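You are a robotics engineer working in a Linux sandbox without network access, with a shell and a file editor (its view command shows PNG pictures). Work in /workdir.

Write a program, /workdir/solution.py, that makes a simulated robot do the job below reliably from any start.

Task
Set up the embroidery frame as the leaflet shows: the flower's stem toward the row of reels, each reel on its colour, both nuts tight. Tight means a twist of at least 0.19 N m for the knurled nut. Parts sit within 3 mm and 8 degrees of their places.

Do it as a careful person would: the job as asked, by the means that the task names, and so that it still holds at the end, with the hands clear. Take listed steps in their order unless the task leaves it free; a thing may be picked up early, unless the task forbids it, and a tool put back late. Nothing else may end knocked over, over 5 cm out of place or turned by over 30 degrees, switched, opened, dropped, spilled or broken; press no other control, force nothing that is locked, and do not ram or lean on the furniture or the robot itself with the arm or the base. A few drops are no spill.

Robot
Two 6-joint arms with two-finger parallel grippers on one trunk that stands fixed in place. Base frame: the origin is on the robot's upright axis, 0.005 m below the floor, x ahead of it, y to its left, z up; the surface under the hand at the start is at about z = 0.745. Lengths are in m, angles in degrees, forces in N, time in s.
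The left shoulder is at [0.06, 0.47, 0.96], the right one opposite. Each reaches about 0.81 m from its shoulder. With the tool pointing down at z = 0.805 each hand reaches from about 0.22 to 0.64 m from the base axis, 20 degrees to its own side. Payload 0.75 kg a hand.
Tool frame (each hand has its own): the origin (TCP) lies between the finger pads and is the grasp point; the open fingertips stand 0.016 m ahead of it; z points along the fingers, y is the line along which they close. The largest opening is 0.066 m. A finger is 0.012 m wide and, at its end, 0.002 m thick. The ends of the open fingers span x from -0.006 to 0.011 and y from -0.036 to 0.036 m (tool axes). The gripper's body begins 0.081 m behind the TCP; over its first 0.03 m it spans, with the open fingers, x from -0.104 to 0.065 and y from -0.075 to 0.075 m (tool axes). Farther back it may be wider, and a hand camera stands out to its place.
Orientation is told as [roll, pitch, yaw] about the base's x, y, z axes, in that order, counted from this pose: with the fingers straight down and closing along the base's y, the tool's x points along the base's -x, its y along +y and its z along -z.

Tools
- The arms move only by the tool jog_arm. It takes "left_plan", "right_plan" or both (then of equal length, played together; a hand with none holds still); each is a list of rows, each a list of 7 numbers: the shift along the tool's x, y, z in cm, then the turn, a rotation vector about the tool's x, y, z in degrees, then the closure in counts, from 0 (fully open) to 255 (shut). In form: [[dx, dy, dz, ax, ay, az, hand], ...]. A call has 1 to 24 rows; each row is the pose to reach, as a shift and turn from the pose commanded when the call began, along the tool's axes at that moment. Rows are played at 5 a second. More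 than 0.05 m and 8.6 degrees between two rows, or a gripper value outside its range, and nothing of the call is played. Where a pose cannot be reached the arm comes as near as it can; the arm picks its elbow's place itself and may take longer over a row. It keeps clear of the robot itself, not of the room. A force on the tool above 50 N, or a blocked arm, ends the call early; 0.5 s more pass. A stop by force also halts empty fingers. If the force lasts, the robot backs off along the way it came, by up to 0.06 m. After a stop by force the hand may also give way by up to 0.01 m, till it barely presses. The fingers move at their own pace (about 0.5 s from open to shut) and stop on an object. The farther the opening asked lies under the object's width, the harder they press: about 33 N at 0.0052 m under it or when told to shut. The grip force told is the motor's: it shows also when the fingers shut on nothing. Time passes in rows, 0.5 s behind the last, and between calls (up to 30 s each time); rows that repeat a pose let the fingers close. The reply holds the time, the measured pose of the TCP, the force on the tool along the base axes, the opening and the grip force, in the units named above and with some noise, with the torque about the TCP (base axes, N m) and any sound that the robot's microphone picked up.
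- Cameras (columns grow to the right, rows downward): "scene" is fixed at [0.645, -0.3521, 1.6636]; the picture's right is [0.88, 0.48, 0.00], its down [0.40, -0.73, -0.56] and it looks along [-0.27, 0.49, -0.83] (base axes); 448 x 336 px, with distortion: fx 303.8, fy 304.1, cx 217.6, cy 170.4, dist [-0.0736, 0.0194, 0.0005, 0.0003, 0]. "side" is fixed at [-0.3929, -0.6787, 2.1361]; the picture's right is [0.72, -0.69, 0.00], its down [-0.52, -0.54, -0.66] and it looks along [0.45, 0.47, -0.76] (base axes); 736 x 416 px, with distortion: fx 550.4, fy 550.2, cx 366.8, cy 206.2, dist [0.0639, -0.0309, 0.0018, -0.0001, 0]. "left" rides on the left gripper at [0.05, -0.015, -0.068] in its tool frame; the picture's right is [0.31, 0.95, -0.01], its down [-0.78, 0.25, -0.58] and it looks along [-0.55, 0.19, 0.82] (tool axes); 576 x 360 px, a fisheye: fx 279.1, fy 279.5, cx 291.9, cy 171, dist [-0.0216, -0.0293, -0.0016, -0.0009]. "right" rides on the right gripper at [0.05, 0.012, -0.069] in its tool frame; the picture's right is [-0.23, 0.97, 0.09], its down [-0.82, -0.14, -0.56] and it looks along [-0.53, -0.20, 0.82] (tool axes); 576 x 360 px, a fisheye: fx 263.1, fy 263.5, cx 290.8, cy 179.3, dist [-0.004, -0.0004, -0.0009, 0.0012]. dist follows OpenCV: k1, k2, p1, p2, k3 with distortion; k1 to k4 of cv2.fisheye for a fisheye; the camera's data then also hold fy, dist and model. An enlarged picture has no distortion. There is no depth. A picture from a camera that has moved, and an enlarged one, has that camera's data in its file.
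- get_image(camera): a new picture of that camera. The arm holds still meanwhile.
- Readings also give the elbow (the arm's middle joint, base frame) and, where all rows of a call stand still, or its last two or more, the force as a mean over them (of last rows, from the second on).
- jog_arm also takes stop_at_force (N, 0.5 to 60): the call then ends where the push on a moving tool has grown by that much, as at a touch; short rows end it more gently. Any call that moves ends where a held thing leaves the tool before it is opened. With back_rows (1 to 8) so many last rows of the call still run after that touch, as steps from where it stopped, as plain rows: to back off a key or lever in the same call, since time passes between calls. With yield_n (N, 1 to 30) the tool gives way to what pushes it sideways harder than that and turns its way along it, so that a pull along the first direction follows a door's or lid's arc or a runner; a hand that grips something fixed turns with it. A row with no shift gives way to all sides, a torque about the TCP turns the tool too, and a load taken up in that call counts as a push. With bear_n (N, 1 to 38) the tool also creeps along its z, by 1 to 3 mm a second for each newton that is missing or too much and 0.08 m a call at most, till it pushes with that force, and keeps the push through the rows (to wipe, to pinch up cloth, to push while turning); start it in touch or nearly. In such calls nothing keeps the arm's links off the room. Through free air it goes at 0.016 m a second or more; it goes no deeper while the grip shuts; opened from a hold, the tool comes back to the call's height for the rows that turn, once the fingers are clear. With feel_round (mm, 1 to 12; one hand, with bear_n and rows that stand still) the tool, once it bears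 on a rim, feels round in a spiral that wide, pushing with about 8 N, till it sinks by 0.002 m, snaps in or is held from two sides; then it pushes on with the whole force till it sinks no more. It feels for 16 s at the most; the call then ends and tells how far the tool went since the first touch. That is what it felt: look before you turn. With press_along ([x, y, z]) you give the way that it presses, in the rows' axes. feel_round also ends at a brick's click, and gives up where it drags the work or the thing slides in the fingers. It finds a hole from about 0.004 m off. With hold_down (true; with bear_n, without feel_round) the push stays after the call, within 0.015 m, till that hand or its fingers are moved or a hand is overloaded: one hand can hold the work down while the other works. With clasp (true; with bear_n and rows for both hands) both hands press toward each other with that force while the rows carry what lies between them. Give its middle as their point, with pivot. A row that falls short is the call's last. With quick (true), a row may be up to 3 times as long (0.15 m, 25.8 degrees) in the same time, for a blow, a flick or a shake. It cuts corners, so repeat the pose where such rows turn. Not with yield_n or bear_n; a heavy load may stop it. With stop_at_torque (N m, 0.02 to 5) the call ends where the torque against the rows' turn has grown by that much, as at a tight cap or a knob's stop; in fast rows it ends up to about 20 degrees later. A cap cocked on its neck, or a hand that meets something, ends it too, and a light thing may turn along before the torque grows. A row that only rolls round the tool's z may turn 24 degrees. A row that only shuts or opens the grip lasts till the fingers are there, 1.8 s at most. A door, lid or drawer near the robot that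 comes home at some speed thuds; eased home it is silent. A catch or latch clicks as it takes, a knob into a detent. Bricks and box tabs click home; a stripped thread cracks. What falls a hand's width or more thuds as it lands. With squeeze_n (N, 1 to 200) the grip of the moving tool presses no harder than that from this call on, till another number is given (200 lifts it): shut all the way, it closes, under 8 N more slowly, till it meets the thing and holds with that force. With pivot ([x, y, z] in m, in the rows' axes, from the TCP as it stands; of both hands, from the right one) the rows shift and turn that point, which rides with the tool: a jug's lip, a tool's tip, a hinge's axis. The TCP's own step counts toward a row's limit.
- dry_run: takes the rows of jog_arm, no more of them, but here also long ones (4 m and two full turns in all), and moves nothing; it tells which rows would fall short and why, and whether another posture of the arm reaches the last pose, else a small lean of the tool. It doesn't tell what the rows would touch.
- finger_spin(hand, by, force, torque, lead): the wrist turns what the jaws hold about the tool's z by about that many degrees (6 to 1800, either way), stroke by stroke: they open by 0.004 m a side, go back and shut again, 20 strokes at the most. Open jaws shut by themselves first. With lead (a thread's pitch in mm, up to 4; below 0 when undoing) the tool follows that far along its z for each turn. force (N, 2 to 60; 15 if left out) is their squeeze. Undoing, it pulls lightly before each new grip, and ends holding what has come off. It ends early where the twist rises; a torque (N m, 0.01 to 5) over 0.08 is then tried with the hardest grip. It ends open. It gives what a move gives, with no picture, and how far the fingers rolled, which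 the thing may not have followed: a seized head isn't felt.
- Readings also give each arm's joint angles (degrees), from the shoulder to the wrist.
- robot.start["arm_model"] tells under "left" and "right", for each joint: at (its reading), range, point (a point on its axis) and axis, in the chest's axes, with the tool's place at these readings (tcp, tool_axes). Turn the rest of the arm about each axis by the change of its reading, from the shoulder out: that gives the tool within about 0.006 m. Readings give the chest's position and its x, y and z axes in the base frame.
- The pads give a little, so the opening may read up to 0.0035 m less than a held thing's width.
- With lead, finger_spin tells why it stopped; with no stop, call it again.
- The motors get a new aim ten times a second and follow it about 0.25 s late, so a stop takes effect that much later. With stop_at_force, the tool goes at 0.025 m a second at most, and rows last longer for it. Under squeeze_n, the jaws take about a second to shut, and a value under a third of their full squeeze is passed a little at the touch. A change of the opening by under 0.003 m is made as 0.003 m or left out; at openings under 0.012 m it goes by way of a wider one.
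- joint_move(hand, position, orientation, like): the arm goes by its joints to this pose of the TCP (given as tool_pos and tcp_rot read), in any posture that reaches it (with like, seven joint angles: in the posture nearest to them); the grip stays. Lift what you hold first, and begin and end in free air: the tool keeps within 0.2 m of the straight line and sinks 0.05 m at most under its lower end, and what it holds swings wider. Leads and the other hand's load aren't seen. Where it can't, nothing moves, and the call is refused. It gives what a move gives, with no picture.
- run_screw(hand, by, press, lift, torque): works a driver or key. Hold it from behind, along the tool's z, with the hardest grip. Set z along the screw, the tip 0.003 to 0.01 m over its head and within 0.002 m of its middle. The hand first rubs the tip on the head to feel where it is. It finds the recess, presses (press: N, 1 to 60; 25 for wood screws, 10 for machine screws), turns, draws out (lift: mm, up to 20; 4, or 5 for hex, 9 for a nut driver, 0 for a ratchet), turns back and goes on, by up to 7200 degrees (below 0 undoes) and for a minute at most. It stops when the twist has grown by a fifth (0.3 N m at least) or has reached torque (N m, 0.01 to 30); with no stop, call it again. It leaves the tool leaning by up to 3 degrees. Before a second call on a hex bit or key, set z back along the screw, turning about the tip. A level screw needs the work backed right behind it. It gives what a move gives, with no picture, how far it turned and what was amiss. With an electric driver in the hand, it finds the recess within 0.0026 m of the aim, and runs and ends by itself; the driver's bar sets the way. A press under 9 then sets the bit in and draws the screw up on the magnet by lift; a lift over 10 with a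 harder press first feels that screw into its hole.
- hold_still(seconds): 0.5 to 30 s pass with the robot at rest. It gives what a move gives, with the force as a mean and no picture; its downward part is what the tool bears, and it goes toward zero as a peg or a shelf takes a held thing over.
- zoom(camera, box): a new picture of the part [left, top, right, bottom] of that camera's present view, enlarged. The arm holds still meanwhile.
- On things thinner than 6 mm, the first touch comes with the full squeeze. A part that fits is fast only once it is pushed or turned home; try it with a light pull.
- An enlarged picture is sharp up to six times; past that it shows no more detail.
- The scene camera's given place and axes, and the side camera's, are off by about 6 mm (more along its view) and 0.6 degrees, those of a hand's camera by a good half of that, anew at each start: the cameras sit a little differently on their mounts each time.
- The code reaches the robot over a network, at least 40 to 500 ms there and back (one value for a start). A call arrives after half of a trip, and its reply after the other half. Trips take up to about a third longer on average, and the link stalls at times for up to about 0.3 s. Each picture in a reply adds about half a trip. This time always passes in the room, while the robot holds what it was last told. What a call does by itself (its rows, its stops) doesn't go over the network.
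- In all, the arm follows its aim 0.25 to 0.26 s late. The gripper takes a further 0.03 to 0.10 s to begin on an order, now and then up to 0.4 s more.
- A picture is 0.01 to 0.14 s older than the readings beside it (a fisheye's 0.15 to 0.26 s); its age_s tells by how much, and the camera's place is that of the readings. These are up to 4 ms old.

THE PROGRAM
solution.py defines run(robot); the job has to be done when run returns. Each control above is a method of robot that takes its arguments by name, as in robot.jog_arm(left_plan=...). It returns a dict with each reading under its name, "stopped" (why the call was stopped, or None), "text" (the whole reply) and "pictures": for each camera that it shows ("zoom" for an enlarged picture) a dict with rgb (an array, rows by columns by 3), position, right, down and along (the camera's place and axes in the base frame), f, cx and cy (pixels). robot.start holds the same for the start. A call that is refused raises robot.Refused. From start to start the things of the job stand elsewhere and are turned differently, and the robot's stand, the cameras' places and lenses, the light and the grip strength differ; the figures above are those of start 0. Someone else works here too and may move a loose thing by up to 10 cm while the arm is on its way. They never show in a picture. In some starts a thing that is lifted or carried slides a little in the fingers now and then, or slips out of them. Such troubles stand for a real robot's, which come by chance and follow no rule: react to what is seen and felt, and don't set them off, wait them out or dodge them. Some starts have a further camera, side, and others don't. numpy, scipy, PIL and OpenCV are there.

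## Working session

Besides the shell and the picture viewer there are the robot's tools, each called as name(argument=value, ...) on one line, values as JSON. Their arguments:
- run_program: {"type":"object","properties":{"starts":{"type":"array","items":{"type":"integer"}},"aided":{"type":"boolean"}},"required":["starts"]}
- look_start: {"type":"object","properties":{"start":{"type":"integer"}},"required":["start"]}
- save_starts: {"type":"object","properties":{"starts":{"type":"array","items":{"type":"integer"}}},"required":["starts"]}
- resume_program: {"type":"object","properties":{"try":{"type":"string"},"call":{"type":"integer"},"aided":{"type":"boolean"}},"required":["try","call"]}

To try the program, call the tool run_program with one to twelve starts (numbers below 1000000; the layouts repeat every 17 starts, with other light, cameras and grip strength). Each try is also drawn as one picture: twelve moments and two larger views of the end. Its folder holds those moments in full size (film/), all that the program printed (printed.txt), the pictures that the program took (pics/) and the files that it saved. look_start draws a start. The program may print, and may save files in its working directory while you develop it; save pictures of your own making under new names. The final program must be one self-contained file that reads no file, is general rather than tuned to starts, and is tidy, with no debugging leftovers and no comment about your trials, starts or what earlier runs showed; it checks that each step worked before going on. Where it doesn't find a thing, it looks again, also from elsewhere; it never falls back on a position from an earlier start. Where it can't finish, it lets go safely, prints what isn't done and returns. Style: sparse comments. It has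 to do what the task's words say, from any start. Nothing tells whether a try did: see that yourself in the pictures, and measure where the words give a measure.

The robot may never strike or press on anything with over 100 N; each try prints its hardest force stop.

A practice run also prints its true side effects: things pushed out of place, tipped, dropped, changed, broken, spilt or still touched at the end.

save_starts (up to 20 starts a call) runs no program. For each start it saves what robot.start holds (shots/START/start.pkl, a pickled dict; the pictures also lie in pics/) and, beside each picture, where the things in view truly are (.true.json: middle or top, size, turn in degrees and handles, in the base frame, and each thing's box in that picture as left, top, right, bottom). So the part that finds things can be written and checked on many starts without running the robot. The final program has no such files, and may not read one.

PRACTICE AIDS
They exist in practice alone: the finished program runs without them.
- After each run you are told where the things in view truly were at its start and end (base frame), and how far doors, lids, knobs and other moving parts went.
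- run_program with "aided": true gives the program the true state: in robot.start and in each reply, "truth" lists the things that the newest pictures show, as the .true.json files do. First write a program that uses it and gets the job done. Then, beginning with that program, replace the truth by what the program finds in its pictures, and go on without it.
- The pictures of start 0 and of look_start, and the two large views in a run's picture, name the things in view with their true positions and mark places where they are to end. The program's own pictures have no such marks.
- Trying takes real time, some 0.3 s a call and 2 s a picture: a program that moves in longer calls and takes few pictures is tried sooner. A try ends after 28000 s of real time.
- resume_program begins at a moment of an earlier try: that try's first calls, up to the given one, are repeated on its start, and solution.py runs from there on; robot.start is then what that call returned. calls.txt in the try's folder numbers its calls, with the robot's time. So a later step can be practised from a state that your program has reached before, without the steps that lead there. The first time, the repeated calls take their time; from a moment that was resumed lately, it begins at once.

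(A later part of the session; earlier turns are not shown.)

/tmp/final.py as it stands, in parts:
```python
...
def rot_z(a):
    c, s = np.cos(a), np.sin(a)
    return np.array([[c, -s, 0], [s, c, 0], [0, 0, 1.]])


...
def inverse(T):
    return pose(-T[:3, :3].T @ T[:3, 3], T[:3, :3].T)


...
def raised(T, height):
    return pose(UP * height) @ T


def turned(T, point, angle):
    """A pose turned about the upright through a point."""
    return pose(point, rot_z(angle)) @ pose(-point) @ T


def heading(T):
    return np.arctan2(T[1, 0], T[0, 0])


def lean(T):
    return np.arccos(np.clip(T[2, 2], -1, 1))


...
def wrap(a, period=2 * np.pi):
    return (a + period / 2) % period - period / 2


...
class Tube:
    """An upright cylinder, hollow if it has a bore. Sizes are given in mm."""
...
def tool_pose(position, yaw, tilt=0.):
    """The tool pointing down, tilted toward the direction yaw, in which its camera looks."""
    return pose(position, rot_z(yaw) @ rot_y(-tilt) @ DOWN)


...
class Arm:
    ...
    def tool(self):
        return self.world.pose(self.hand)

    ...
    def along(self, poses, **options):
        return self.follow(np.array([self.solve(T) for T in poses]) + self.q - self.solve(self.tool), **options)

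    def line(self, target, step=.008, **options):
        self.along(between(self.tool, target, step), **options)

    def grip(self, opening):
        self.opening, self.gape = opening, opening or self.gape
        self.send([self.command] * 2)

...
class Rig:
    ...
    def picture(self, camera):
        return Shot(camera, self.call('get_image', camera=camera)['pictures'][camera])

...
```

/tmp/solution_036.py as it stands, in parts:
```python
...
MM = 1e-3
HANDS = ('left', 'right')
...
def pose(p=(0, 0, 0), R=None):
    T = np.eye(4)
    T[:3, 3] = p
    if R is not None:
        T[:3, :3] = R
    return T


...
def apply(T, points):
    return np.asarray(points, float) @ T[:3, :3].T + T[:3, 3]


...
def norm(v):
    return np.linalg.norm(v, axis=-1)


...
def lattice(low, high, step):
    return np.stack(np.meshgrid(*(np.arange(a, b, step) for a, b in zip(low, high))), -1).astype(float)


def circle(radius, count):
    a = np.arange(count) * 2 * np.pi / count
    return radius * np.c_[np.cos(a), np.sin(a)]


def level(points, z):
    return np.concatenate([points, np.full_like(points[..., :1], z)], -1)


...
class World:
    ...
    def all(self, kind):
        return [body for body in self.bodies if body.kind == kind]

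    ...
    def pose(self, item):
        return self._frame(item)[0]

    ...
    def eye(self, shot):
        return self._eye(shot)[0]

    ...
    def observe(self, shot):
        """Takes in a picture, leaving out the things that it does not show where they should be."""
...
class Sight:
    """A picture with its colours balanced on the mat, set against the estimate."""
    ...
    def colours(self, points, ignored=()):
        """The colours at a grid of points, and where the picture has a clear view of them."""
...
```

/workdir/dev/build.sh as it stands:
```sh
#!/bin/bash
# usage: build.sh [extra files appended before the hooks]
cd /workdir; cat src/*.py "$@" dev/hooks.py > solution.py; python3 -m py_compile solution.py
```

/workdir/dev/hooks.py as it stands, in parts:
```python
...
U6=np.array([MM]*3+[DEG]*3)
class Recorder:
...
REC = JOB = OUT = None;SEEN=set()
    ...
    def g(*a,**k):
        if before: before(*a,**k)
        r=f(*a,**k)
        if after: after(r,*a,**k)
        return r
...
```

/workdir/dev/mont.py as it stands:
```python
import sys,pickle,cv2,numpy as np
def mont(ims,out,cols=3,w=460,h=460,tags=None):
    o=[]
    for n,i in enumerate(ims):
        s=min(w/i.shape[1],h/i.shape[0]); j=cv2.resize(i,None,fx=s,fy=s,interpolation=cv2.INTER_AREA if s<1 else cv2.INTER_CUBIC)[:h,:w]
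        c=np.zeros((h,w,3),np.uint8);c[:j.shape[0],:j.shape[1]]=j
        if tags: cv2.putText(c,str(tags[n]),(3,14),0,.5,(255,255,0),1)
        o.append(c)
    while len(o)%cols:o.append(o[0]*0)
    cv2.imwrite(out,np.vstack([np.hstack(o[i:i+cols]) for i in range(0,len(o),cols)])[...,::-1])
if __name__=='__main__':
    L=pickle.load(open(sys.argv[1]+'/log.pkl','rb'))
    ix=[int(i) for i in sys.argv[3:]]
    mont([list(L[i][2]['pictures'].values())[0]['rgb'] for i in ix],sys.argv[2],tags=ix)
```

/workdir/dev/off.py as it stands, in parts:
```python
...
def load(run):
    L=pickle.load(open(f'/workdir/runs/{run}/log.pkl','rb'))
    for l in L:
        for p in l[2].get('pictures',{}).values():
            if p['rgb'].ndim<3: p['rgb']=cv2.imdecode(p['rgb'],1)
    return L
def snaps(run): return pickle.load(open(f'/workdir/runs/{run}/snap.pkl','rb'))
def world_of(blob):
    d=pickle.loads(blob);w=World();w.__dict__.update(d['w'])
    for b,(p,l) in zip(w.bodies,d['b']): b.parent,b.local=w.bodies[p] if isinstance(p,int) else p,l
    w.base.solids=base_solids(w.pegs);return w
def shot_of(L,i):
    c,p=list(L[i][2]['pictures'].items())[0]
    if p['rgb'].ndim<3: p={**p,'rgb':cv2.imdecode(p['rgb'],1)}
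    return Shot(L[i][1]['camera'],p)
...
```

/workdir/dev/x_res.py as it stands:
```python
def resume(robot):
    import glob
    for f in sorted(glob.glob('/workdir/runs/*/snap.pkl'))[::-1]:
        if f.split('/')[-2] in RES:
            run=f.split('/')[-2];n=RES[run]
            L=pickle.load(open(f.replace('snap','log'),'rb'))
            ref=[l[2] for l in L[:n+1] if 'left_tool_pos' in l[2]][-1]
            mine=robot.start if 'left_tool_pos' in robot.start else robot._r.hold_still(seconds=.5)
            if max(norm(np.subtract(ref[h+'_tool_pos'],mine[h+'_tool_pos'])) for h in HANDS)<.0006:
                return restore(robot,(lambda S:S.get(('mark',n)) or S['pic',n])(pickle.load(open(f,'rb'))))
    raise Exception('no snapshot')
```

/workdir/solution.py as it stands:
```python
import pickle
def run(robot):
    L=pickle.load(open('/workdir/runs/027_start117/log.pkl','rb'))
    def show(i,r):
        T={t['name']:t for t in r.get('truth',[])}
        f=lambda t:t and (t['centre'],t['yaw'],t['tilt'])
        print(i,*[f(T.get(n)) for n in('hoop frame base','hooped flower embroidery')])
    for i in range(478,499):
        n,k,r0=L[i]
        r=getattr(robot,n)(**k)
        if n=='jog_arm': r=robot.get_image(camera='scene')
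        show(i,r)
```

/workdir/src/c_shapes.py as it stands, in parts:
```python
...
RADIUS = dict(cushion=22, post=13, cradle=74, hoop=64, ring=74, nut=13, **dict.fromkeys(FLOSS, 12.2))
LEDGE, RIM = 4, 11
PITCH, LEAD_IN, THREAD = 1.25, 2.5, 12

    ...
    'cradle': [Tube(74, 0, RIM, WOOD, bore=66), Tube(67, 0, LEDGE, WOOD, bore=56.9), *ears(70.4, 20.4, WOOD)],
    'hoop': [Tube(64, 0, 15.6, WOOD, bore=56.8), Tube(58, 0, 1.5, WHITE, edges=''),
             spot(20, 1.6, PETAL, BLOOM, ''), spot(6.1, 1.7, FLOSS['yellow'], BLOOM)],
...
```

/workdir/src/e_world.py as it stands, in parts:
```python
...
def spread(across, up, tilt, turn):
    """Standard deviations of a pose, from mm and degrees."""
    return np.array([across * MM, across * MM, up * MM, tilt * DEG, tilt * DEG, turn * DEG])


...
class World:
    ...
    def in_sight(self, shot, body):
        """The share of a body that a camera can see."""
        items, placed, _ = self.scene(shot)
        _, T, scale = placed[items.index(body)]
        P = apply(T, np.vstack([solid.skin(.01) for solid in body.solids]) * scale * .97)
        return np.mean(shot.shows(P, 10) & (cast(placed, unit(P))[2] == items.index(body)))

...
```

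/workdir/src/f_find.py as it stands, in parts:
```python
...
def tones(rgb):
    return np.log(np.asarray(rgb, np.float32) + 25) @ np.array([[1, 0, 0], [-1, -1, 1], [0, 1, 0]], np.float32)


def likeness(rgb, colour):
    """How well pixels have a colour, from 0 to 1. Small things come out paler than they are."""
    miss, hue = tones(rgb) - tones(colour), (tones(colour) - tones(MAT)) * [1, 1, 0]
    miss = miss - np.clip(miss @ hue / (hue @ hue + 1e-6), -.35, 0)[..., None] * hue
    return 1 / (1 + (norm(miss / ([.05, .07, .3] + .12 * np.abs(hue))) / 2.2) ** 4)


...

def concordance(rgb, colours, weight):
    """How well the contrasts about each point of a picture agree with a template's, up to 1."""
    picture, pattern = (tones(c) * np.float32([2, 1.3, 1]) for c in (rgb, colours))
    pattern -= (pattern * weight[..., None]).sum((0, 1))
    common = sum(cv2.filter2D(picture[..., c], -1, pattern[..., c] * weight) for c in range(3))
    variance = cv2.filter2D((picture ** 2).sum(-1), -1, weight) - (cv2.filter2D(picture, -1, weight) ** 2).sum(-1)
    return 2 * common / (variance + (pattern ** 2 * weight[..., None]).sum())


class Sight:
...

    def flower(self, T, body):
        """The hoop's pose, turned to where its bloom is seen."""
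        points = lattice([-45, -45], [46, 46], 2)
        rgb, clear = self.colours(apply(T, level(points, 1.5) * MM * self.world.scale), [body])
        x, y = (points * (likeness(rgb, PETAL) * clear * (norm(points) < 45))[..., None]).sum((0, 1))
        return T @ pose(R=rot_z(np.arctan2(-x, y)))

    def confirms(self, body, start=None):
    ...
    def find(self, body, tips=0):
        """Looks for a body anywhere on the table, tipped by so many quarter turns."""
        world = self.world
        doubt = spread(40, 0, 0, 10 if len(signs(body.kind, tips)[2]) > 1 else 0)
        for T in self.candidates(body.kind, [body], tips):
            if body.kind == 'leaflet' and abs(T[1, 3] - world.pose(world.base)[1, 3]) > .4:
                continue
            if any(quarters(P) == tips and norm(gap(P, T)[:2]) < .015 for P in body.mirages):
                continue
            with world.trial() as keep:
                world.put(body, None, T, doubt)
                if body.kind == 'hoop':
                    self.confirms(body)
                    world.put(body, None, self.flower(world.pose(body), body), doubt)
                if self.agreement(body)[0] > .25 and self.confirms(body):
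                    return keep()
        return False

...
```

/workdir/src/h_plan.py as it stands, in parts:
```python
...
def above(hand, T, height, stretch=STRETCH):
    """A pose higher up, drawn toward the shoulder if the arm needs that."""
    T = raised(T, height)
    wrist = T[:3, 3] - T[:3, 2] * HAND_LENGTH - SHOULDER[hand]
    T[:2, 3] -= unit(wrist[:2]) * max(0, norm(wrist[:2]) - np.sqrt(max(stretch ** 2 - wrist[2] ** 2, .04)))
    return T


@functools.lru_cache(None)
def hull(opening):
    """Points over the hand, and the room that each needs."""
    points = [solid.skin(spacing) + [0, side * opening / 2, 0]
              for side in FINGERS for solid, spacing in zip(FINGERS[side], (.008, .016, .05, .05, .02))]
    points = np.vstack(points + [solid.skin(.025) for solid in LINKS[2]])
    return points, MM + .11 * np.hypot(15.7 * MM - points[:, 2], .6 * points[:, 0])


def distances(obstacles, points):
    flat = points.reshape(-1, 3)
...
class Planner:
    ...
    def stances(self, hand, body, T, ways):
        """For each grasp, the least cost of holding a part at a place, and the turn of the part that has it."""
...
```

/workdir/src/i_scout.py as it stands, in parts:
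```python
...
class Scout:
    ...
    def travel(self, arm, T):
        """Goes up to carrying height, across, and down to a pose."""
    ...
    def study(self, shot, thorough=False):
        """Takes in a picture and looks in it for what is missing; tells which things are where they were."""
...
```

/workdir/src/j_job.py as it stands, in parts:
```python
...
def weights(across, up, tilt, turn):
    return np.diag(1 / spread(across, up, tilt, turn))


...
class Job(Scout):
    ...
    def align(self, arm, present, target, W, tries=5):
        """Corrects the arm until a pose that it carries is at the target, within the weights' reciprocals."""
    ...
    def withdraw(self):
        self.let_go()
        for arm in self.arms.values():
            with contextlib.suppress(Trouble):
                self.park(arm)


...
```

```bash
cd /workdir && cp /tmp/solution_036.py solution.py && cp -r src /tmp/src_bak6 && cat src/d_track.py && cat > dev/rect.py <<'E'
exec(open('/workdir/dev/off.py').read())
ims=[];tags=[]
for run in sys.argv[1:]:
    L=pickle.load(open(f'/workdir/runs/{run}/log.pkl','rb'));S=snaps(run);acc=0;wt=0
    for key in S:
        if key[0]!='pic': continue
        i=key[1]
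        if L[i][1]['camera'] not in HANDS: continue
        w=world_of(S[key]);h=w.all('hoop')[0]
        if not h.known or w.all('ring')[0].parent is w.base: continue
        sh=shot_of(L,i);d=norm(w.eye(sh)[:3,3]-w.pose(h)[:3,3])
        if d>.2 or sh.model is None: continue
        sc=w.observe(sh)
        if sc.get(h,(0,0))[0]<.6 or sc[h][1]<100: continue
        s=Sight(w,sh);pts=lattice([-60,-60],[60.1,60.1],.25)[::-1]
        rgb,clear=s.colours(apply(w.pose(h),level(pts,1.5)*MM*w.scale),[h])
        clear=cv2.erode(clear.astype(np.uint8),np.ones((15,15)))
        acc=acc+rgb*clear[...,None];wt=wt+clear[...,None]
    im=np.clip(acc/np.maximum(wt,1e-6),0,255).astype(np.uint8).copy()
    for k in range(0,481,40):
        for m in range(0,481,40): cv2.circle(im,(k,m),2 if k==240 or m==240 else 1,(0,0,255),-1)
    ims.append(im);tags.append(run)
mont(ims,'/workdir/pics/show.png',3,481,481,tags)
E
export OMP_NUM_THREADS=1 OPENBLAS_NUM_THREADS=1; python dev/rect.py 035_start227 035_start230 035_start231 035_start232 035_start233 035_start234
```

```text
# ---------------------------------------------------------------- edges

OPPONENT = np.array([[.45, .45, .45], [1., -1., 0], [.55, .55, -1.1]], np.float32)


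def cast(placed, rays):
    """Depth, colour and index of the body that each camera ray meets first."""
    depth = np.full(len(rays), np.inf)
    colour = np.tile(np.array(MAT, float), (len(rays), 1))
    owner = np.full(len(rays), -1)
    for i, (solids, T, scale) in enumerate(placed):
        eye, d = inverse(T)[:3, 3] / scale, rays @ T[:3, :3]
        for solid in solids:
            to = solid.middle - eye
            near = np.flatnonzero(to @ to - (d @ to) ** 2 < solid.reach ** 2)
            if len(near):
                t, on_top = solid.hit(eye, d[near])
                first = t * scale < depth[near]
                k = near[first]
                depth[k], colour[k], owner[k] = t[first] * scale, solid.colours[on_top[first].astype(int)], i
    return depth, colour, owner


def outline(shot, solids, T, scale):
    eye = inverse(T)[:3, 3] / scale
    pieces = [piece for s in solids for piece in s.edges(eye, 5 * norm(s.middle - eye) / shot.focal[0])]
    return np.vstack([p for p, _ in pieces]), np.vstack([t for _, t in pieces])


class Edges:
    """The points of the models' edges that a picture should show, with the step of colour at each."""

    def __init__(self, shot, placed, wanted):
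        columns = []
        for i in wanted:
            solids, T, scale = placed[i]
            points, tangents = outline(shot, solids, T, scale)
            P = apply(T, points * scale)
            k = np.flatnonzero(shot.shows(P))
            columns.append((np.full(len(k), i), points[k], P[k], tangents[k] @ T[:3, :3].T))
        owner, points, P, tangents = (np.concatenate(c) for c in zip(*columns))
        pixels = shot.project(P)
        normals = unit(shot.project(P + tangents * 1e-4) - pixels) @ np.array([[0, 1.], [-1., 0]])
        steps = np.array([-.6, .6, -1.8, 1.8])[:, None, None]
        depth, colour, _ = cast(placed, shot.rays((pixels + steps * normals).reshape(-1, 2)))
        shiny, stark = ((colour == kind).all(1).reshape(4, -1)[:2].any(0) for kind in (CHROME, BLACK))
        depth, colour = depth.reshape(4, -1), colour.reshape(4, -1, 3) @ OPPONENT.T
        step, wide_step = colour[1] - colour[0], colour[3] - colour[2]
        in_front = depth[:2].min(0) > norm(P) * (1 - 3 / shot.focal[0]) - .006
        keep = in_front & (norm(step) > 18) & ((step * wide_step).sum(1) > 0)
        self.owner, self.points, self.shiny, self.stark = owner[keep], points[keep], shiny[keep], stark[keep]
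        self.pixels, self.normals, self.range = pixels[keep], normals[keep], norm(P)[keep]
        before, after = (colour[:2, keep] + colour[2:, keep]) / 2
        # Either side of an edge may lie in shadow, but a finger's outline is always stark.
        self.steps = np.array([after - before, .45 * after - before, after - .45 * before])

    def search(self, shot, reach):
        """Offsets along the normals of the three best matching edges within reach, and their strengths."""
        width = int(np.max(reach)) + 2
        offsets = np.arange(-width, width + 1.)
        line = self.pixels[:, None] + offsets[:, None] * self.normals[:, None]
        along = self.normals[:, None, ::-1] * [1.5, -1.5]
        profile = sum(shot.sample(line + k * along) for k in (-1, 0, 1)) / 3 @ OPPONENT.T
        slope = (profile[:, 2:] - profile[:, :-2]) / 2
        # Beside a mirror, any step will do.
        score = np.array([*np.einsum('nkc,hnc->hnk', slope, unit(self.steps)), norm(slope) * self.shiny[:, None]])
        left, mid, right = score[..., :-2], score[..., 1:-1], score[..., 2:]
        contrast = np.maximum([*norm(self.steps), 45 * self.shiny], 18)[..., None]
        peak = (mid > left) & (mid >= right) & (mid > 1.2 + .02 * contrast) & (mid > .5 * norm(slope[:, 1:-1]))
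        peak &= np.abs(offsets[2:-2]) <= np.reshape(reach, (-1, 1))
        peak[1:] &= mid[1:] > .85 * norm(slope[:, 1:-1])
        peak[1:3] &= ~self.stark[:, None]
        strength = peak * np.minimum(mid / (.16 * contrast), 1 + .01 * mid / contrast)
        strength *= np.reshape([1, .8, .8, .6], (4, 1, 1))
        place = offsets[2:-2] + .5 * (left - right) / np.minimum(left - 2 * mid + right, -1e-6)
        place, strength = np.take_along_axis(place, strength.argmax(0)[None], 0)[0], strength.max(0)
        best = np.argsort(-strength, 1)[:, :3]
        strength = np.take_along_axis(strength, best, 1)
        return np.where(strength > 0, np.take_along_axis(place, best, 1), 1e3), strength
```

View /workdir/pics/show.png

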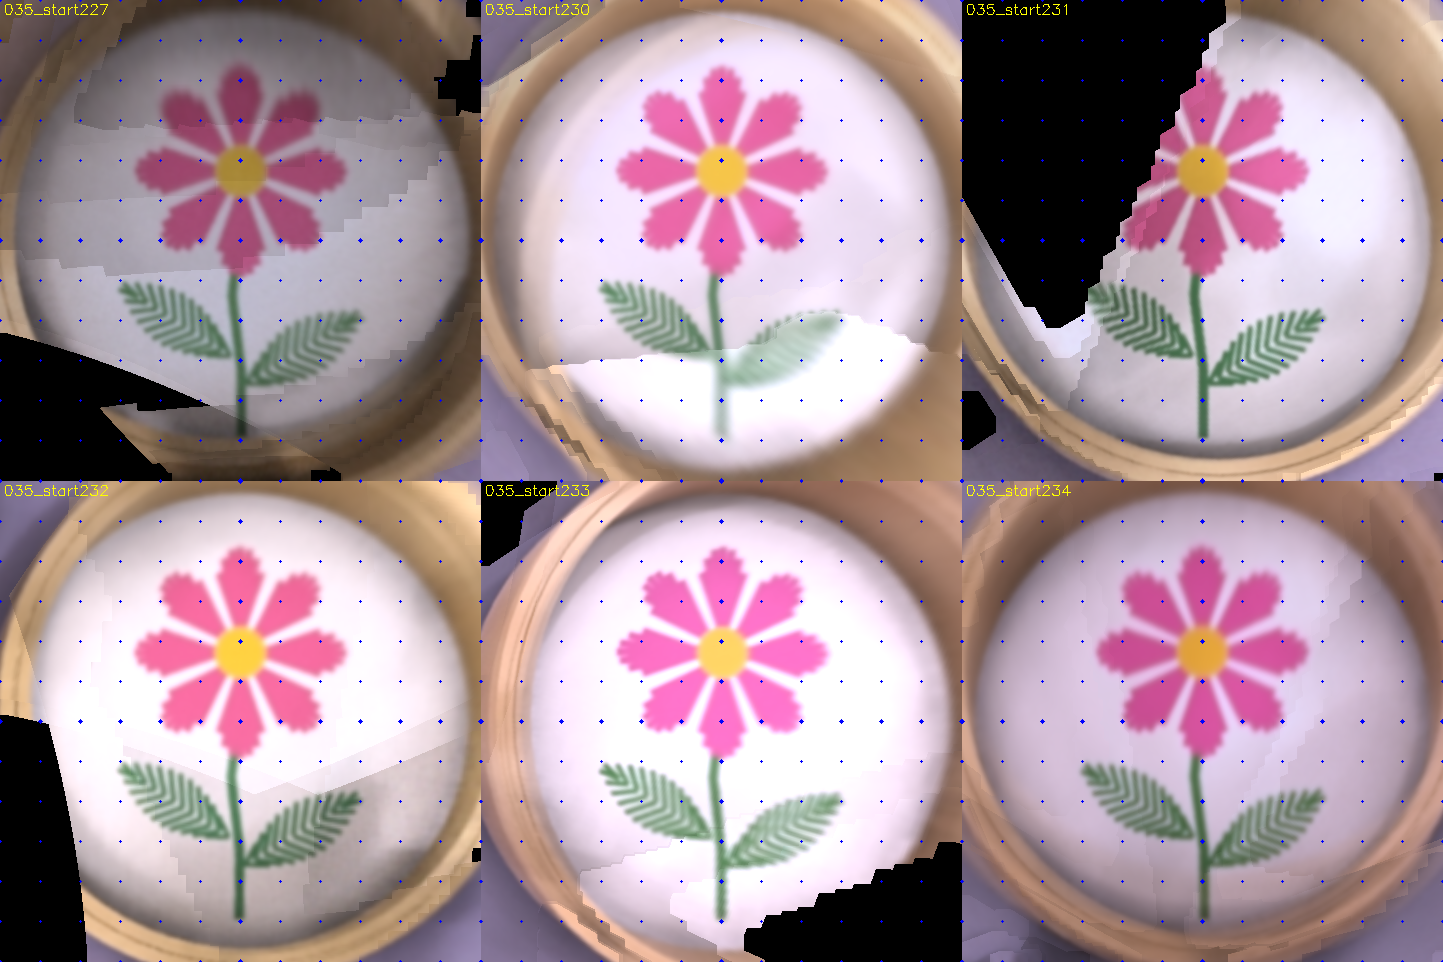

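```bash
cd /workdir && diff -rq src /tmp/src_bak6; cat dev/ed.py; sed -n 60,198p src/a_geom.py
```

```text
def sub(f,a,b):
    f=f if '/' in f else f'/workdir/src/{f}.py'
    s=open(f).read();assert s.count(a)==1,(f,a,s.count(a));open(f,'w').write(s.replace(a,b))


def raised(T, height):
    return pose(UP * height) @ T


def turned(T, point, angle):
    """A pose turned about the upright through a point."""
    return pose(point, rot_z(angle)) @ pose(-point) @ T


def heading(T):
    return np.arctan2(T[1, 0], T[0, 0])


def lean(T):
    return np.arccos(np.clip(T[2, 2], -1, 1))


def quarters(T):
    """By how many quarter turns a thing is tipped."""
    return round(lean(T) / (90 * DEG))


def wrap(a, period=2 * np.pi):
    return (a + period / 2) % period - period / 2


def norm(v):
    return np.linalg.norm(v, axis=-1)


def unit(v):
    return v / (norm(v)[..., None] + 1e-12)


def lattice(low, high, step):
    return np.stack(np.meshgrid(*(np.arange(a, b, step) for a, b in zip(low, high))), -1).astype(float)


def circle(radius, count):
    a = np.arange(count) * 2 * np.pi / count
    return radius * np.c_[np.cos(a), np.sin(a)]


def level(points, z):
    return np.concatenate([points, np.full_like(points[..., :1], z)], -1)


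# ---------------------------------------------------------------- kinematics

SHOULDER = {'left': np.array([.06, .47, .96]), 'right': np.array([.06, -.47, .96])}
UPPER_ARM = np.array([.06, 0, .3])
FOREARM, HAND_LENGTH = .2997, .1998


def chain(hand, q):
    """Points on the six joint axes, the axes, and the tool's pose."""
    R0 = rot_z(q[0])
    R2 = R0 @ rot_y(q[1] + q[2])
    R3 = R2 @ rot_z(q[3])
    R5 = R3 @ rot_y(q[4]) @ rot_z(q[5])
    shoulder = SHOULDER[hand]
    elbow = shoulder + R0 @ rot_y(q[1]) @ UPPER_ARM
    wrist = elbow + R2[:, 2] * FOREARM
    return ((shoulder, shoulder, elbow, wrist, wrist, wrist),
            (UP, R0[:, 1], R0[:, 1], R2[:, 2], R3[:, 1], R5[:, 2]),
            pose(wrist + R5[:, 2] * HAND_LENGTH, R5))


def forward(hand, q):
    return chain(hand, q)[2]


def joints_for(hand, T):
    """Elbow-up joint angles; a pose out of reach gives the stretched arm."""
    w = T[:3, 3] - T[:3, 2] * HAND_LENGTH - SHOULDER[hand]
    a, b, kink = np.hypot(*UPPER_ARM[::2]), FOREARM, np.arctan2(*UPPER_ARM[::2])
    bend = np.arccos(np.clip((w @ w - a * a - b * b) / (2 * a * b), -1, 1))
    q0 = np.arctan2(w[1], w[0])
    q1 = np.arctan2(np.hypot(w[0], w[1]), w[2]) - np.arctan2(b * np.sin(bend), a + b * np.cos(bend)) - kink
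    q2 = bend + kink
    M = (rot_z(q0) @ rot_y(q1 + q2)).T @ T[:3, :3]
    return np.array([q0, q1, q2, np.arctan2(M[1, 2], M[0, 2]), np.arccos(np.clip(M[2, 2], -1, 1)),
                     np.arctan2(M[2, 1], -M[2, 0])])


# ---------------------------------------------------------------- pictures

class Shot:
    def __init__(self, camera, data):
        self.camera = camera
        self.rgb = np.ascontiguousarray(data['rgb'])
        self.soft = cv2.GaussianBlur(self.rgb.astype(np.float32), (0, 0), .7)
        self.size = np.array(self.rgb.shape[1::-1])
        self.focal = np.array([data['f'], data.get('fy', data['f'])], float)
        self.centre = np.array([data['cx'], data['cy']], float)
        self.model, self.dist = data.get('model'), data.get('dist')
        u, _, vt = np.linalg.svd(np.array([data['right'], data['down'], data['along']], float).T)
        self.told = pose(data['position'], u @ vt)

    def project(self, P):
        k = self.dist
        if self.model == 'fisheye':
            r = np.hypot(P[..., 0], P[..., 1]) + 1e-12
            t = np.arctan2(r, P[..., 2])
            t2 = np.minimum(t, 1.15) ** 2
            u = P[..., :2] * (t * (1 + t2 * (k[0] + t2 * (k[1] + t2 * (k[2] + t2 * k[3])))) / r)[..., None]
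        else:
            u = P[..., :2] / np.maximum(P[..., 2:], 1e-3)
            if self.model:
                r2 = np.minimum((u * u).sum(-1, keepdims=True), 1.3)
                u = u * (1 + r2 * (k[0] + r2 * k[1]))
        return u * self.focal + self.centre

    def rays(self, pixels):
        u = (np.asarray(pixels, float) - self.centre) / self.focal
        seen = norm(u)[..., None] + 1e-12
        r, k = seen, self.dist
        if self.model:
            for _ in range(8):
                r2 = np.minimum(r * r, 1.3)
                high = r2 * (k[2] + r2 * k[3]) if self.model == 'fisheye' else 0
                r = seen / (1 + r2 * (k[0] + r2 * (k[1] + high)))
        t = r if self.model == 'fisheye' else np.arctan(r)
        return np.concatenate([u / seen * np.sin(t), np.cos(t)], -1)

    def shows(self, P, margin=3):
        u = self.project(P)
        inside = (u > margin).all(-1) & (u < self.size - 1 - margin).all(-1) & (P[..., 2] > 0)
        if self.model == 'fisheye':
            inside &= norm(u - self.size / 2) < self.size[0] / 2 - 12 - margin
        return inside

    def sample(self, pixels):
        return cv2.remap(self.soft, np.clip(pixels, -9, 3000).astype(np.float32), None, cv2.INTER_LINEAR,
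                         borderMode=cv2.BORDER_REPLICATE)
```

```bash
cd /workdir && python - <<'E'
import sys;sys.path.insert(0,'dev');from ed import sub
sub('f_find','''def concordance(''','''@functools.lru_cache(None)
def stitching(turn):
    """How much redder than its cloth the embroidery is, on a grid of 1 mm."""
    points = lattice([-50] * 2, [50.1] * 2, .5) @ rot_z(turn * DEG)[:2, :2]
    redness = sum(red * (norm(points - a) + norm(points - b) < np.hypot(norm(np.subtract(a, b)), width))
                  for a, b, width, red in STITCHES)
    return cv2.GaussianBlur(np.float32(redness), (0, 0), 1.5)[::2, ::2].copy()


def concordance(''')
sub('f_find','''    def flower(self, T, body):
        """The hoop's pose, turned to where its bloom is seen."""
        points = lattice([-45, -45], [46, 46], 2)
        rgb, clear = self.colours(apply(T, level(points, 1.5) * MM * self.world.scale), [body])
        x, y = (points * (likeness(rgb, PETAL) * clear * (norm(points) < 45))[..., None]).sum((0, 1))
        return T @ pose(R=rot_z(np.arctan2(-x, y)))
''','''    def flower(self, hoop):
        """The hoop's pose, turned to match its embroidery, and how much of that shows and matches, up to 1."""
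        T, size = self.world.pose(hoop), MM * self.world.scale
        points = level(lattice([-56] * 2, [57] * 2, 1), CLOTH)
        rgb, clear = self.colours(apply(T, points * size), [hoop])
        rays = (inverse(T) @ self.world.eye(self.shot))[:3, 3] / size - points
        brim = points + rays * HEIGHT['hoop'] / rays[..., 2:]
        clear = cv2.erode(np.float32(clear), np.ones((5, 5))) * (np.maximum(norm(points), norm(brim[..., :2])) < 53)
        if not clear.any():
            return T, 0
        redness = tones(rgb)[..., 0]
        redness = (redness - np.median(redness[clear > 0])) * clear

        def match(turn):
            common, shown = (cv2.matchTemplate(a, stitching(turn % 360) ** n, cv2.TM_CCORR)
                             for a, n in ((redness, 1), (clear, 2)))
            scores = common / np.sqrt(np.abs(shown) * (redness ** 2).sum() + 1)
            return scores.max(), shown.flat[scores.argmax()] / (stitching(0) ** 2).sum(), turn

        rough = max(map(match, range(0, 360, 5)))[2]
        score, share, turn = max(map(match, rough + np.arange(-4, 4.1, .5)))
        return T @ pose(R=rot_z(turn * DEG)), score * share
''')
sub('f_find','self.flower(world.pose(body), body), doubt)','self.flower(body)[0], doubt)')
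sub('c_shapes','LEDGE, RIM = 4, 11\n','''LEDGE, RIM, CLOTH = 4, 11, 1.5
# The petals, leaves and stem as ellipses: the foci and width of each, and how much redder than the cloth it is.
STITCHES = [*((BLOOM + 8.5 * way, BLOOM + 25 * way, 10.5, 1) for way in circle(1, 8)),
            ((-4, -28), (-28.5, -12.5), 11.5, -.5), ((3.5, -35), (29, -19.5), 11.5, -.5),
            ((-1.5, -9), (.3, -49), 3, -.7)]
''')
sub('c_shapes',"Tube(58, 0, 1.5, WHITE","Tube(58, 0, CLOTH, WHITE")
E
cat > dev/flw.py <<'E'
# accuracy of the pattern's yaw against the truth, over all pictures that show the hoop
exec(open('/workdir/dev/off.py').read())
R=[]
for run in sys.argv[1:]:
    L=pickle.load(open(f'/workdir/runs/{run}/log.pkl','rb'));S=snaps(run)
    keys=[k for k in S if k[0]=='pic']
    for key in keys[::2]+keys[-3:]:
        i=key[1];w=world_of(S[key]);h=w.all('hoop')[0]
        T={t['name']:t for t in L[i][2].get('truth',[])}
        if not h.known or 'hooped flower embroidery' not in T or L[i][1]['camera'] not in w.anchored: continue
        sh=shot_of(L,i);d=norm(w.eye(sh)[:3,3]-w.pose(h)[:3,3])
        if w.in_sight(sh,h)<.05: continue
        t=time.time();P,q=Sight(w,sh).flower(h);t=time.time()-t
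        ty=T['hooped flower embroidery']['yaw']
        R.append((q,wrap(heading(P)/DEG-ty,360),wrap(heading(w.pose(h))/DEG-ty,360),d/sh.focal[0]/MM,w.all('ring')[0].parent is w.base,t))
        if q>.4 and abs(R[-1][1])>2.5: print(run,i,L[i][1],np.array(R[-1]))
R=np.array(R);print(len(R),R[:,5].mean())
for ring in (0,1):
  for a,b in ((0,.1),(.1,.2),(.2,.3),(.3,.4),(.4,.5),(.5,.6),(.6,.7),(.7,.8),(.8,1)):
    k=(R[:,0]>=a)&(R[:,0]<b)&(R[:,4]==ring)
    if k.any(): print(ring,a,k.sum(),'mean %.2f sd %.2f max %.1f | est sd %.2f  mm/px %.2f'%(R[k,1].mean(),R[k,1].std(),np.abs(R[k,1]).max(),R[k,2].std(),np.median(R[k,3])))
E
export OMP_NUM_THREADS=1 OPENBLAS_NUM_THREADS=1; (python dev/flw.py 035_start227 035_start230 035_start231 035_start232 035_start233 > /tmp/f1.txt 2>&1 &) ; python dev/flw.py 035_start234 035_start235 035_start236 035_start237 027_start117 > /tmp/f2.txt 2>&1; sleep 15; cat /tmp/f1.txt /tmp/f2.txt
```

```text
281 0.1520688228335669
0 0 39 mean -15.57 sd 53.65 max 178.2 | est sd 0.64  mm/px 1.36
0 0.1 9 mean 0.47 sd 1.64 max 3.5 | est sd 0.35  mm/px 1.02
0 0.2 4 mean -11.64 sd 20.41 max 47.0 | est sd 0.29  mm/px 1.15
0 0.3 4 mean -0.37 sd 0.18 max 0.6 | est sd 1.19  mm/px 1.03
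0 0.4 7 mean 0.05 sd 0.64 max 1.4 | est sd 0.83  mm/px 0.54
0 0.5 13 mean 0.56 sd 0.47 max 1.9 | est sd 0.48  mm/px 0.51
0 0.6 9 mean 0.33 sd 0.41 max 0.7 | est sd 0.19  mm/px 0.50
0 0.7 12 mean 0.19 sd 0.52 max 1.3 | est sd 0.30  mm/px 0.76
0 0.8 47 mean 0.23 sd 0.56 max 1.6 | est sd 0.57  mm/px 0.57
1 0 42 mean -40.28 sd 45.30 max 113.9 | est sd 0.80  mm/px 0.39
1 0.1 11 mean 0.09 sd 0.49 max 1.0 | est sd 0.61  mm/px 0.59
1 0.2 3 mean 0.55 sd 0.67 max 1.0 | est sd 0.82  mm/px 0.64
1 0.3 13 mean 0.09 sd 0.72 max 1.4 | est sd 0.86  mm/px 0.63
1 0.4 13 mean 0.37 sd 0.50 max 1.4 | est sd 0.53  mm/px 0.49
1 0.5 5 mean -0.03 sd 0.49 max 0.7 | est sd 1.27  mm/px 0.62
1 0.6 1 mean -0.09 sd 0.00 max 0.1 | est sd 0.00  mm/px 0.73
1 0.7 1 mean 0.71 sd 0.00 max 0.7 | est sd 0.00  mm/px 0.59
1 0.8 48 mean 0.31 sd 0.61 max 1.5 | est sd 1.29  mm/px 0.68
035_start235 357 {'camera': 'left'} [0.86 3.09 3.59 0.46 0.   0.13]
257 0.15105331083216092
0 0 26 mean 5.74 sd 78.42 max 173.1 | est sd 0.45  mm/px 1.01
0 0.1 10 mean 0.32 sd 1.54 max 3.8 | est sd 0.24  mm/px 0.90
0 0.2 5 mean 1.61 sd 2.76 max 7.1 | est sd 0.12  mm/px 0.70
0 0.3 3 mean 0.54 sd 0.75 max 1.6 | est sd 0.10  mm/px 0.58
0 0.4 12 mean 0.19 sd 0.86 max 2.4 | est sd 0.36  mm/px 1.16
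0 0.5 9 mean 0.17 sd 0.83 max 1.6 | est sd 0.25  mm/px 1.54
0 0.6 5 mean 0.14 sd 0.42 max 0.8 | est sd 0.44  mm/px 0.52
0 0.7 9 mean 0.06 sd 0.26 max 0.5 | est sd 1.21  mm/px 0.56
0 0.8 55 mean 0.10 sd 0.55 max 3.1 | est sd 1.12  mm/px 0.91
1 0 21 mean 36.81 sd 47.05 max 118.5 | est sd 1.63  mm/px 0.49
1 0.1 13 mean 0.28 sd 0.60 max 1.3 | est sd 1.91  mm/px 0.63
1 0.2 9 mean -0.29 sd 0.63 max 1.9 | est sd 2.29  mm/px 0.54
1 0.3 6 mean 0.49 sd 0.52 max 1.4 | est sd 0.64  mm/px 0.62
1 0.4 1 mean 0.27 sd 0.00 max 0.3 | est sd 0.00  mm/px 0.46
1 0.5 4 mean 0.49 sd 0.24 max 0.7 | est sd 0.07  mm/px 0.53
1 0.6 3 mean 0.22 sd 0.35 max 0.6 | est sd 1.91  mm/px 0.69
1 0.8 66 mean -0.09 sd 0.42 max 0.9 | est sd 2.14  mm/px 0.71
```

```bash
cd /workdir && grep "MARK end" runs/035_start235/dbg.txt runs/035_start232/dbg.txt runs/035_start239/dbg.txt runs/035_start233/dbg.txt; tail -1 runs/035_start235/calls.txt; cat > dev/x_hoop.py <<'E'
RES={'035_start235':int(open('/workdir/runs/035_start235/calls.txt').read().split('\n')[-2].split()[0])}
def run(robot):
    job=resume(robot);w=job.world;hoop=w.all('hoop')[0]
    def state(tag,hand):
        sh=job.rig.picture(hand);job.study(sh);T,q=Sight(w,sh).flower(hoop)
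        if q>.4: w.put(hoop,w.base,T,spread(1,.3,.3,.5))
        t={t['name']:t for t in REC.truth};h,b=t['hooped flower embroidery'],t['hoop frame base']
        print(tag,h['centre'],h['yaw'],h['tilt'],b['centre'],b['yaw'],f'est {heading(T)/DEG:.1f} q {q:.2f}')
    for x,opening,sink,angle in ((0,.066,2,6),(0,.066,3.5,-6),(38,.008,2,6),(38,.008,2,-6),(25,.04,2,6),(25,.04,3.5,-6)):
        ways=[]
        for a in range(0,360,15):
            for tilt in TILTS:
                z=(CLOTH+3)*w.scale+3.7*np.cos(tilt)+5*abs(np.sin(tilt))
                ways.append(Grasp(pose(R=rot_z(a*DEG))@tool_pose([x*w.scale*MM,0,z*MM],0,tilt)@pose(-PAD),opening-.012,(tilt/(30*DEG))**2))
        T=w.pose(hoop);costs={h:job.planner.stances(h,hoop,T,ways)[0]+[g.cost for g in ways] for h in HANDS}
        hand=min(HANDS,key=lambda h:costs[h].min());g=ways[costs[hand].argmin()];arm=job.use(hand)
        print('variant',x,opening,sink,angle,hand,round(costs[hand].min(),2),'tilt',round(180-lean(g.tool)/DEG))
        job.travel(arm,raised(T@g.tool,.05));arm.grip(opening);state(' before',hand)
        target=lambda:w.pose(hoop)@g.tool
        arm.line(raised(target(),.001),.006)
        job.align(arm,lambda:arm.tool@pose(PAD),target()@pose(PAD),weights(2,1,.5,6))
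        drop=gap(target()@pose(PAD),arm.tool@pose(PAD))[2]+3*MM;c=w.pose(hoop)[:3,3]
        rows=[(drop*k/3,0) for k in (1,2,3)]+[(drop+sink*MM*k/2,0) for k in (1,2,2)]+[(drop+sink*MM,angle*DEG*k/6) for k in range(1,7)]
        T0=arm.tool
        arm.along([pose(-UP*s)@turned(arm.tool,c,a) for s,a in rows],learn=False)
        print(' moved',gap(T0,arm.tool)/U6,'drop',round(drop/MM,1),'F',job.rig.last[hand+'_contact_force'])
        arm.line(raised(arm.tool,.012),.003);arm.line(above(hand,arm.tool,.05),.01);state(' after',hand)
    job.withdraw()
E
dev/build.sh dev/x_res.py dev/x_hoop.py
```

```text
runs/035_start235/dbg.txt:[672 1734s] === MARK end
runs/035_start232/dbg.txt:[567 1140s] === MARK end
runs/035_start239/dbg.txt:[861 1590s] === MARK end
runs/035_start233/dbg.txt:[829 1808s] === MARK end
672 1734.1 s jog_arm
```

resume_program(try="035_start235", call=672, aided=true)

```text
start 235: the program ran to its end; ended at 1875 s after 63 calls; force stops 0; side effects: none; picture: runs/038_start235/film.png
truly, at the start (base frame, m): hoop frame base middle [0.405, 0.166, 0.805], turned -89.0 degrees; frame post middle [0.339, -0.16, 0.772], turned -85.0 degrees; frame post middle [0.248, -0.084, 0.772], turned -98.0 degrees; hoop cradle middle [0.262, 0.444, 0.756], turned -94.0 degrees; hooped flower embroidery middle [0.478, -0.102, 0.754], turned -63.0 degrees; clamp ring middle [0.58, 0.434, 0.751], turned 39.0 degrees; yellow floss reel middle [0.224, -0.008, 0.765], turned 143.0 degrees; green floss reel middle [0.431, -0.231, 0.765], turned -125.0 degrees; pink floss reel middle [0.24, 0.081, 0.765], turned -117.0 degrees; pincushion middle [0.351, -0.051, 0.765], turned -86.0 degrees; knurled nut middle [0.225, -0.24, 0.754], turned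 -134.0 degrees; knurled nut middle [0.335, -0.27, 0.754], turned -113.0 degrees; grey thread cone middle [0.386, 0.673, 0.804], turned -76.0 degrees; embroidery frame leaflet middle [0.653, 0.059, 0.878], turned -89.0 degrees
truly, at the end (base frame, m): hoop frame base middle [0.406, 0.166, 0.805], turned -90.0 degrees; frame post middle [0.44, 0.072, 0.797], turned -11.0 degrees; frame post middle [0.441, 0.259, 0.797], turned -39.0 degrees; hoop cradle middle [0.441, 0.165, 0.833], turned -90.0 degrees; hooped flower embroidery middle [0.442, 0.165, 0.835], turned -93.0 degrees; clamp ring middle [0.44, 0.165, 0.849], turned -91.0 degrees; yellow floss reel middle [0.328, 0.27, 0.791], turned -97.0 degrees; green floss reel middle [0.328, 0.223, 0.791], turned -96.0 degrees; pink floss reel middle [0.327, 0.177, 0.791], turned -5.0 degrees; pincushion middle [0.331, 0.088, 0.79], turned -43.0 degrees; knurled nut middle [0.44, 0.072, 0.862], turned 163.0 degrees; knurled nut middle [0.441, 0.26, 0.862], turned -1.0 degrees; grey thread cone middle [0.386, 0.673, 0.804], turned -76.0 degrees; blank card middle [0.308, -0.603, 0.759], turned -102.0 degrees
variant 0 0.066 2 6 left 0.0 tilt 0
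 before [0.441, 0.167, 0.835] -94.0 0 [0.406, 0.166, 0.805] -90.0 est -93.5 q 0.96
 moved [ 0.7 -1.9 -2.5 -0.   0.   5.5] drop 2.3 F [-10.9, 9.2, 2.7]
 after [0.442, 0.165, 0.835] -93.0 0 [0.406, 0.166, 0.805] -90.0 est -92.4 q 0.96
variant 0 0.066 3.5 -6 left 0.0 tilt 0
 before [0.442, 0.165, 0.835] -93.0 0 [0.406, 0.166, 0.805] -90.0 est -92.4 q 0.96
 moved [ 2.  -2.1 -2.7 -0.5 -0.6 -5.2] drop 2.2 F [-4.8, 4.3, 6.4]
 after [0.441, 0.165, 0.835] -93.0 0 [0.406, 0.166, 0.805] -90.0 est -92.9 q 0.95
variant 38 0.008 2 6 left 0.09 tilt 9
 before [0.441, 0.165, 0.835] -93.0 0 [0.406, 0.166, 0.805] -90.0 est -92.9 q 0.69
 moved [-0.4  2.7 -4.5 -0.3  0.2  5.8] drop 3.8 F [-5.1, 1.9, 3.7]
 after [0.442, 0.166, 0.835] -93.0 0 [0.406, 0.166, 0.805] -90.0 est -92.9 q 0.77
variant 38 0.008 2 -6 left 0.07 tilt 0
 before [0.442, 0.166, 0.835] -93.0 0 [0.406, 0.166, 0.805] -90.0 est -92.4 q 0.64
 moved [-3.2  1.1 -3.3 -0.3 -0.  -5.9] drop 3.2 F [11.4, -11.8, -2.1]
 after [0.441, 0.166, 0.835] -93.0 0 [0.406, 0.166, 0.805] -90.0 est -92.9 q 0.57
variant 25 0.04 2 6 left 0.0 tilt 0
 before [0.441, 0.166, 0.835] -93.0 0 [0.406, 0.166, 0.805] -90.0 est -93.0 q 0.86
 moved [-0.4  1.1 -4.2 -0.3  0.2  5.8] drop 3.6 F [5.7, -7.0, -1.8]
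 after [0.442, 0.165, 0.835] -93.0 0 [0.406, 0.166, 0.805] -90.0 est -92.4 q 0.87
variant 25 0.04 3.5 -6 left 0.0 tilt 0
 before [0.442, 0.165, 0.835] -93.0 0 [0.406, 0.166, 0.805] -90.0 est -92.4 q 0.87
 moved [-0.1 -1.4 -5.  -0.2 -0.1 -5.5] drop 4.1 F [-5.8, 6.3, 5.7]
 after [0.442, 0.165, 0.835] -93.0 0 [0.406, 0.166, 0.805] -90.0 est -92.5 q 0.85
calls 63, real 157 s, cpu 9 s
```

```bash
cd /workdir && python - <<'E'
s=open('dev/x_hoop.py').read()
s="RES={'035_start235':364}\n"+s.split('\n',1)[1]
s=s.replace("((0,.066,2,6),(0,.066,3.5,-6),(38,.008,2,6),(38,.008,2,-6),(25,.04,2,6),(25,.04,3.5,-6))","((0,.066,2,10),(0,.066,3.5,-10),(40,.008,2,12),(40,.008,3.5,-12),(40,.0,5,12),(28,.04,2,-12),(28,.04,4,12))")
open('dev/x_hoop.py','w').write(s)
E
dev/build.sh dev/x_res.py dev/x_hoop.py
```

```text
(no output)
```

resume_program(try="035_start235", call=364, aided=true)

```text
start 235: the program ran to its end; ended at 982 s after 69 calls; force stops 0; side effects: none; picture: runs/039_start235/film.png
truly, at the start (base frame, m): hoop frame base middle [0.405, 0.166, 0.805], turned -89.0 degrees; frame post middle [0.339, -0.16, 0.772], turned -85.0 degrees; frame post middle [0.248, -0.084, 0.772], turned -98.0 degrees; hoop cradle middle [0.262, 0.444, 0.756], turned -94.0 degrees; hooped flower embroidery middle [0.478, -0.102, 0.754], turned -63.0 degrees; clamp ring middle [0.58, 0.434, 0.751], turned 39.0 degrees; yellow floss reel middle [0.224, -0.008, 0.765], turned 143.0 degrees; green floss reel middle [0.431, -0.231, 0.765], turned -125.0 degrees; pink floss reel middle [0.24, 0.081, 0.765], turned -117.0 degrees; pincushion middle [0.351, -0.051, 0.765], turned -86.0 degrees; knurled nut middle [0.225, -0.24, 0.754], turned -134.0 degrees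; knurled nut middle [0.335, -0.27, 0.754], turned -113.0 degrees; grey thread cone middle [0.386, 0.673, 0.804], turned -76.0 degrees; embroidery frame leaflet middle [0.653, 0.059, 0.878], turned -89.0 degrees
truly, at the end (base frame, m): hoop frame base middle [0.405, 0.167, 0.805], turned -89.0 degrees; frame post middle [0.44, 0.073, 0.797], turned -10.0 degrees; frame post middle [0.439, 0.261, 0.797], turned -38.0 degrees; hoop cradle middle [0.44, 0.167, 0.833], turned -89.0 degrees; hooped flower embroidery middle [0.441, 0.167, 0.835], turned -91.0 degrees; clamp ring middle [0.44, 0.166, 0.849], turned -89.0 degrees; yellow floss reel middle [0.326, 0.269, 0.791], turned -96.0 degrees; green floss reel middle [0.326, 0.223, 0.791], turned -95.0 degrees; pink floss reel middle [0.326, 0.177, 0.791], turned -4.0 degrees; pincushion middle [0.332, 0.086, 0.79], turned -42.0 degrees; knurled nut middle [0.225, -0.24, 0.754], turned -134.0 degrees; knurled nut middle [0.335, -0.27, 0.754], turned -113.0 degrees; grey thread cone middle [0.386, 0.673, 0.804], turned -76.0 degrees; blank card middle [0.308, -0.603, 0.759], turned -102.0 degrees
variant 0 0.066 2 10 left 0.0 tilt 0
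 before [0.441, 0.168, 0.835] -93.0 0 [0.405, 0.167, 0.805] -89.0 est -92.2 q 0.96
 moved [ 2.5 -1.  -3.5 -0.4 -0.6  9.2] drop 3.4 F [3.5, -3.7, 8.1]
 after [0.44, 0.168, 0.835] -91.0 0 [0.405, 0.167, 0.805] -89.0 est -90.7 q 0.95
variant 0 0.066 3.5 -10 left 0.0 tilt 0
 before [0.44, 0.168, 0.835] -91.0 0 [0.405, 0.167, 0.805] -89.0 est -90.7 q 0.96
 moved [ 1.5 -2.  -2.6 -0.5 -0.5 -9.2] drop 2.1 F [6.5, -5.2, 9.6]
 after [0.44, 0.168, 0.835] -92.0 0 [0.405, 0.167, 0.805] -89.0 est -91.2 q 0.96
variant 40 0.008 2 12 left 0.07 tilt 0
 before [0.44, 0.168, 0.835] -92.0 0 [0.405, 0.167, 0.805] -89.0 est -91.7 q 0.66
 moved [ 8.8 -1.3 -3.4 -0.1 -0.1 11.8] drop 3.0 F [-12.4, 9.9, 0.7]
 after [0.441, 0.167, 0.835] -91.0 0 [0.405, 0.167, 0.805] -89.0 est -90.7 q 0.69
variant 40 0.008 3.5 -12 left 0.09 tilt 9
 before [0.441, 0.167, 0.835] -91.0 0 [0.405, 0.167, 0.805] -89.0 est -90.7 q 0.64
 moved [ -5.9  -5.5  -3.3  -0.1  -0.3 -11.9] drop 2.8 F [9.0, -7.4, -3.8]
 after [0.439, 0.166, 0.835] -91.0 0 [0.405, 0.167, 0.805] -89.0 est -91.3 q 0.46
variant 40 0.0 5 12 left 0.09 tilt 9
 before [0.439, 0.166, 0.835] -91.0 0 [0.405, 0.167, 0.805] -89.0 est -91.3 q 0.66
 moved [ 6.   2.1 -3.6 -0.4 -0.2 11.8] drop 3.3 F [-11.6, 7.1, 2.2]
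 after [0.441, 0.167, 0.835] -91.0 0 [0.405, 0.167, 0.805] -89.0 est -91.4 q 0.62
variant 28 0.04 2 -12 left 0.0 tilt 0
 before [0.441, 0.167, 0.835] -91.0 0 [0.405, 0.167, 0.805] -89.0 est -91.4 q 0.86
 moved [ -5.   -4.2  -3.6  -0.1  -0.2 -11.8] drop 2.9 F [12.4, -11.1, -1.7]
 after [0.441, 0.167, 0.835] -91.0 0 [0.405, 0.167, 0.805] -89.0 est -91.5 q 0.87
variant 28 0.04 4 12 left 0.0 tilt 0
 before [0.441, 0.167, 0.835] -91.0 0 [0.405, 0.167, 0.805] -89.0 est -91.5 q 0.87
 moved [ 4.4  1.7 -3.  -0.1 -0.1 11.8] drop 2.3 F [-3.3, 1.5, 3.0]
 after [0.441, 0.167, 0.835] -91.0 0 [0.405, 0.167, 0.805] -89.0 est -91.5 q 0.85
calls 69, real 179 s, cpu 8 s
```

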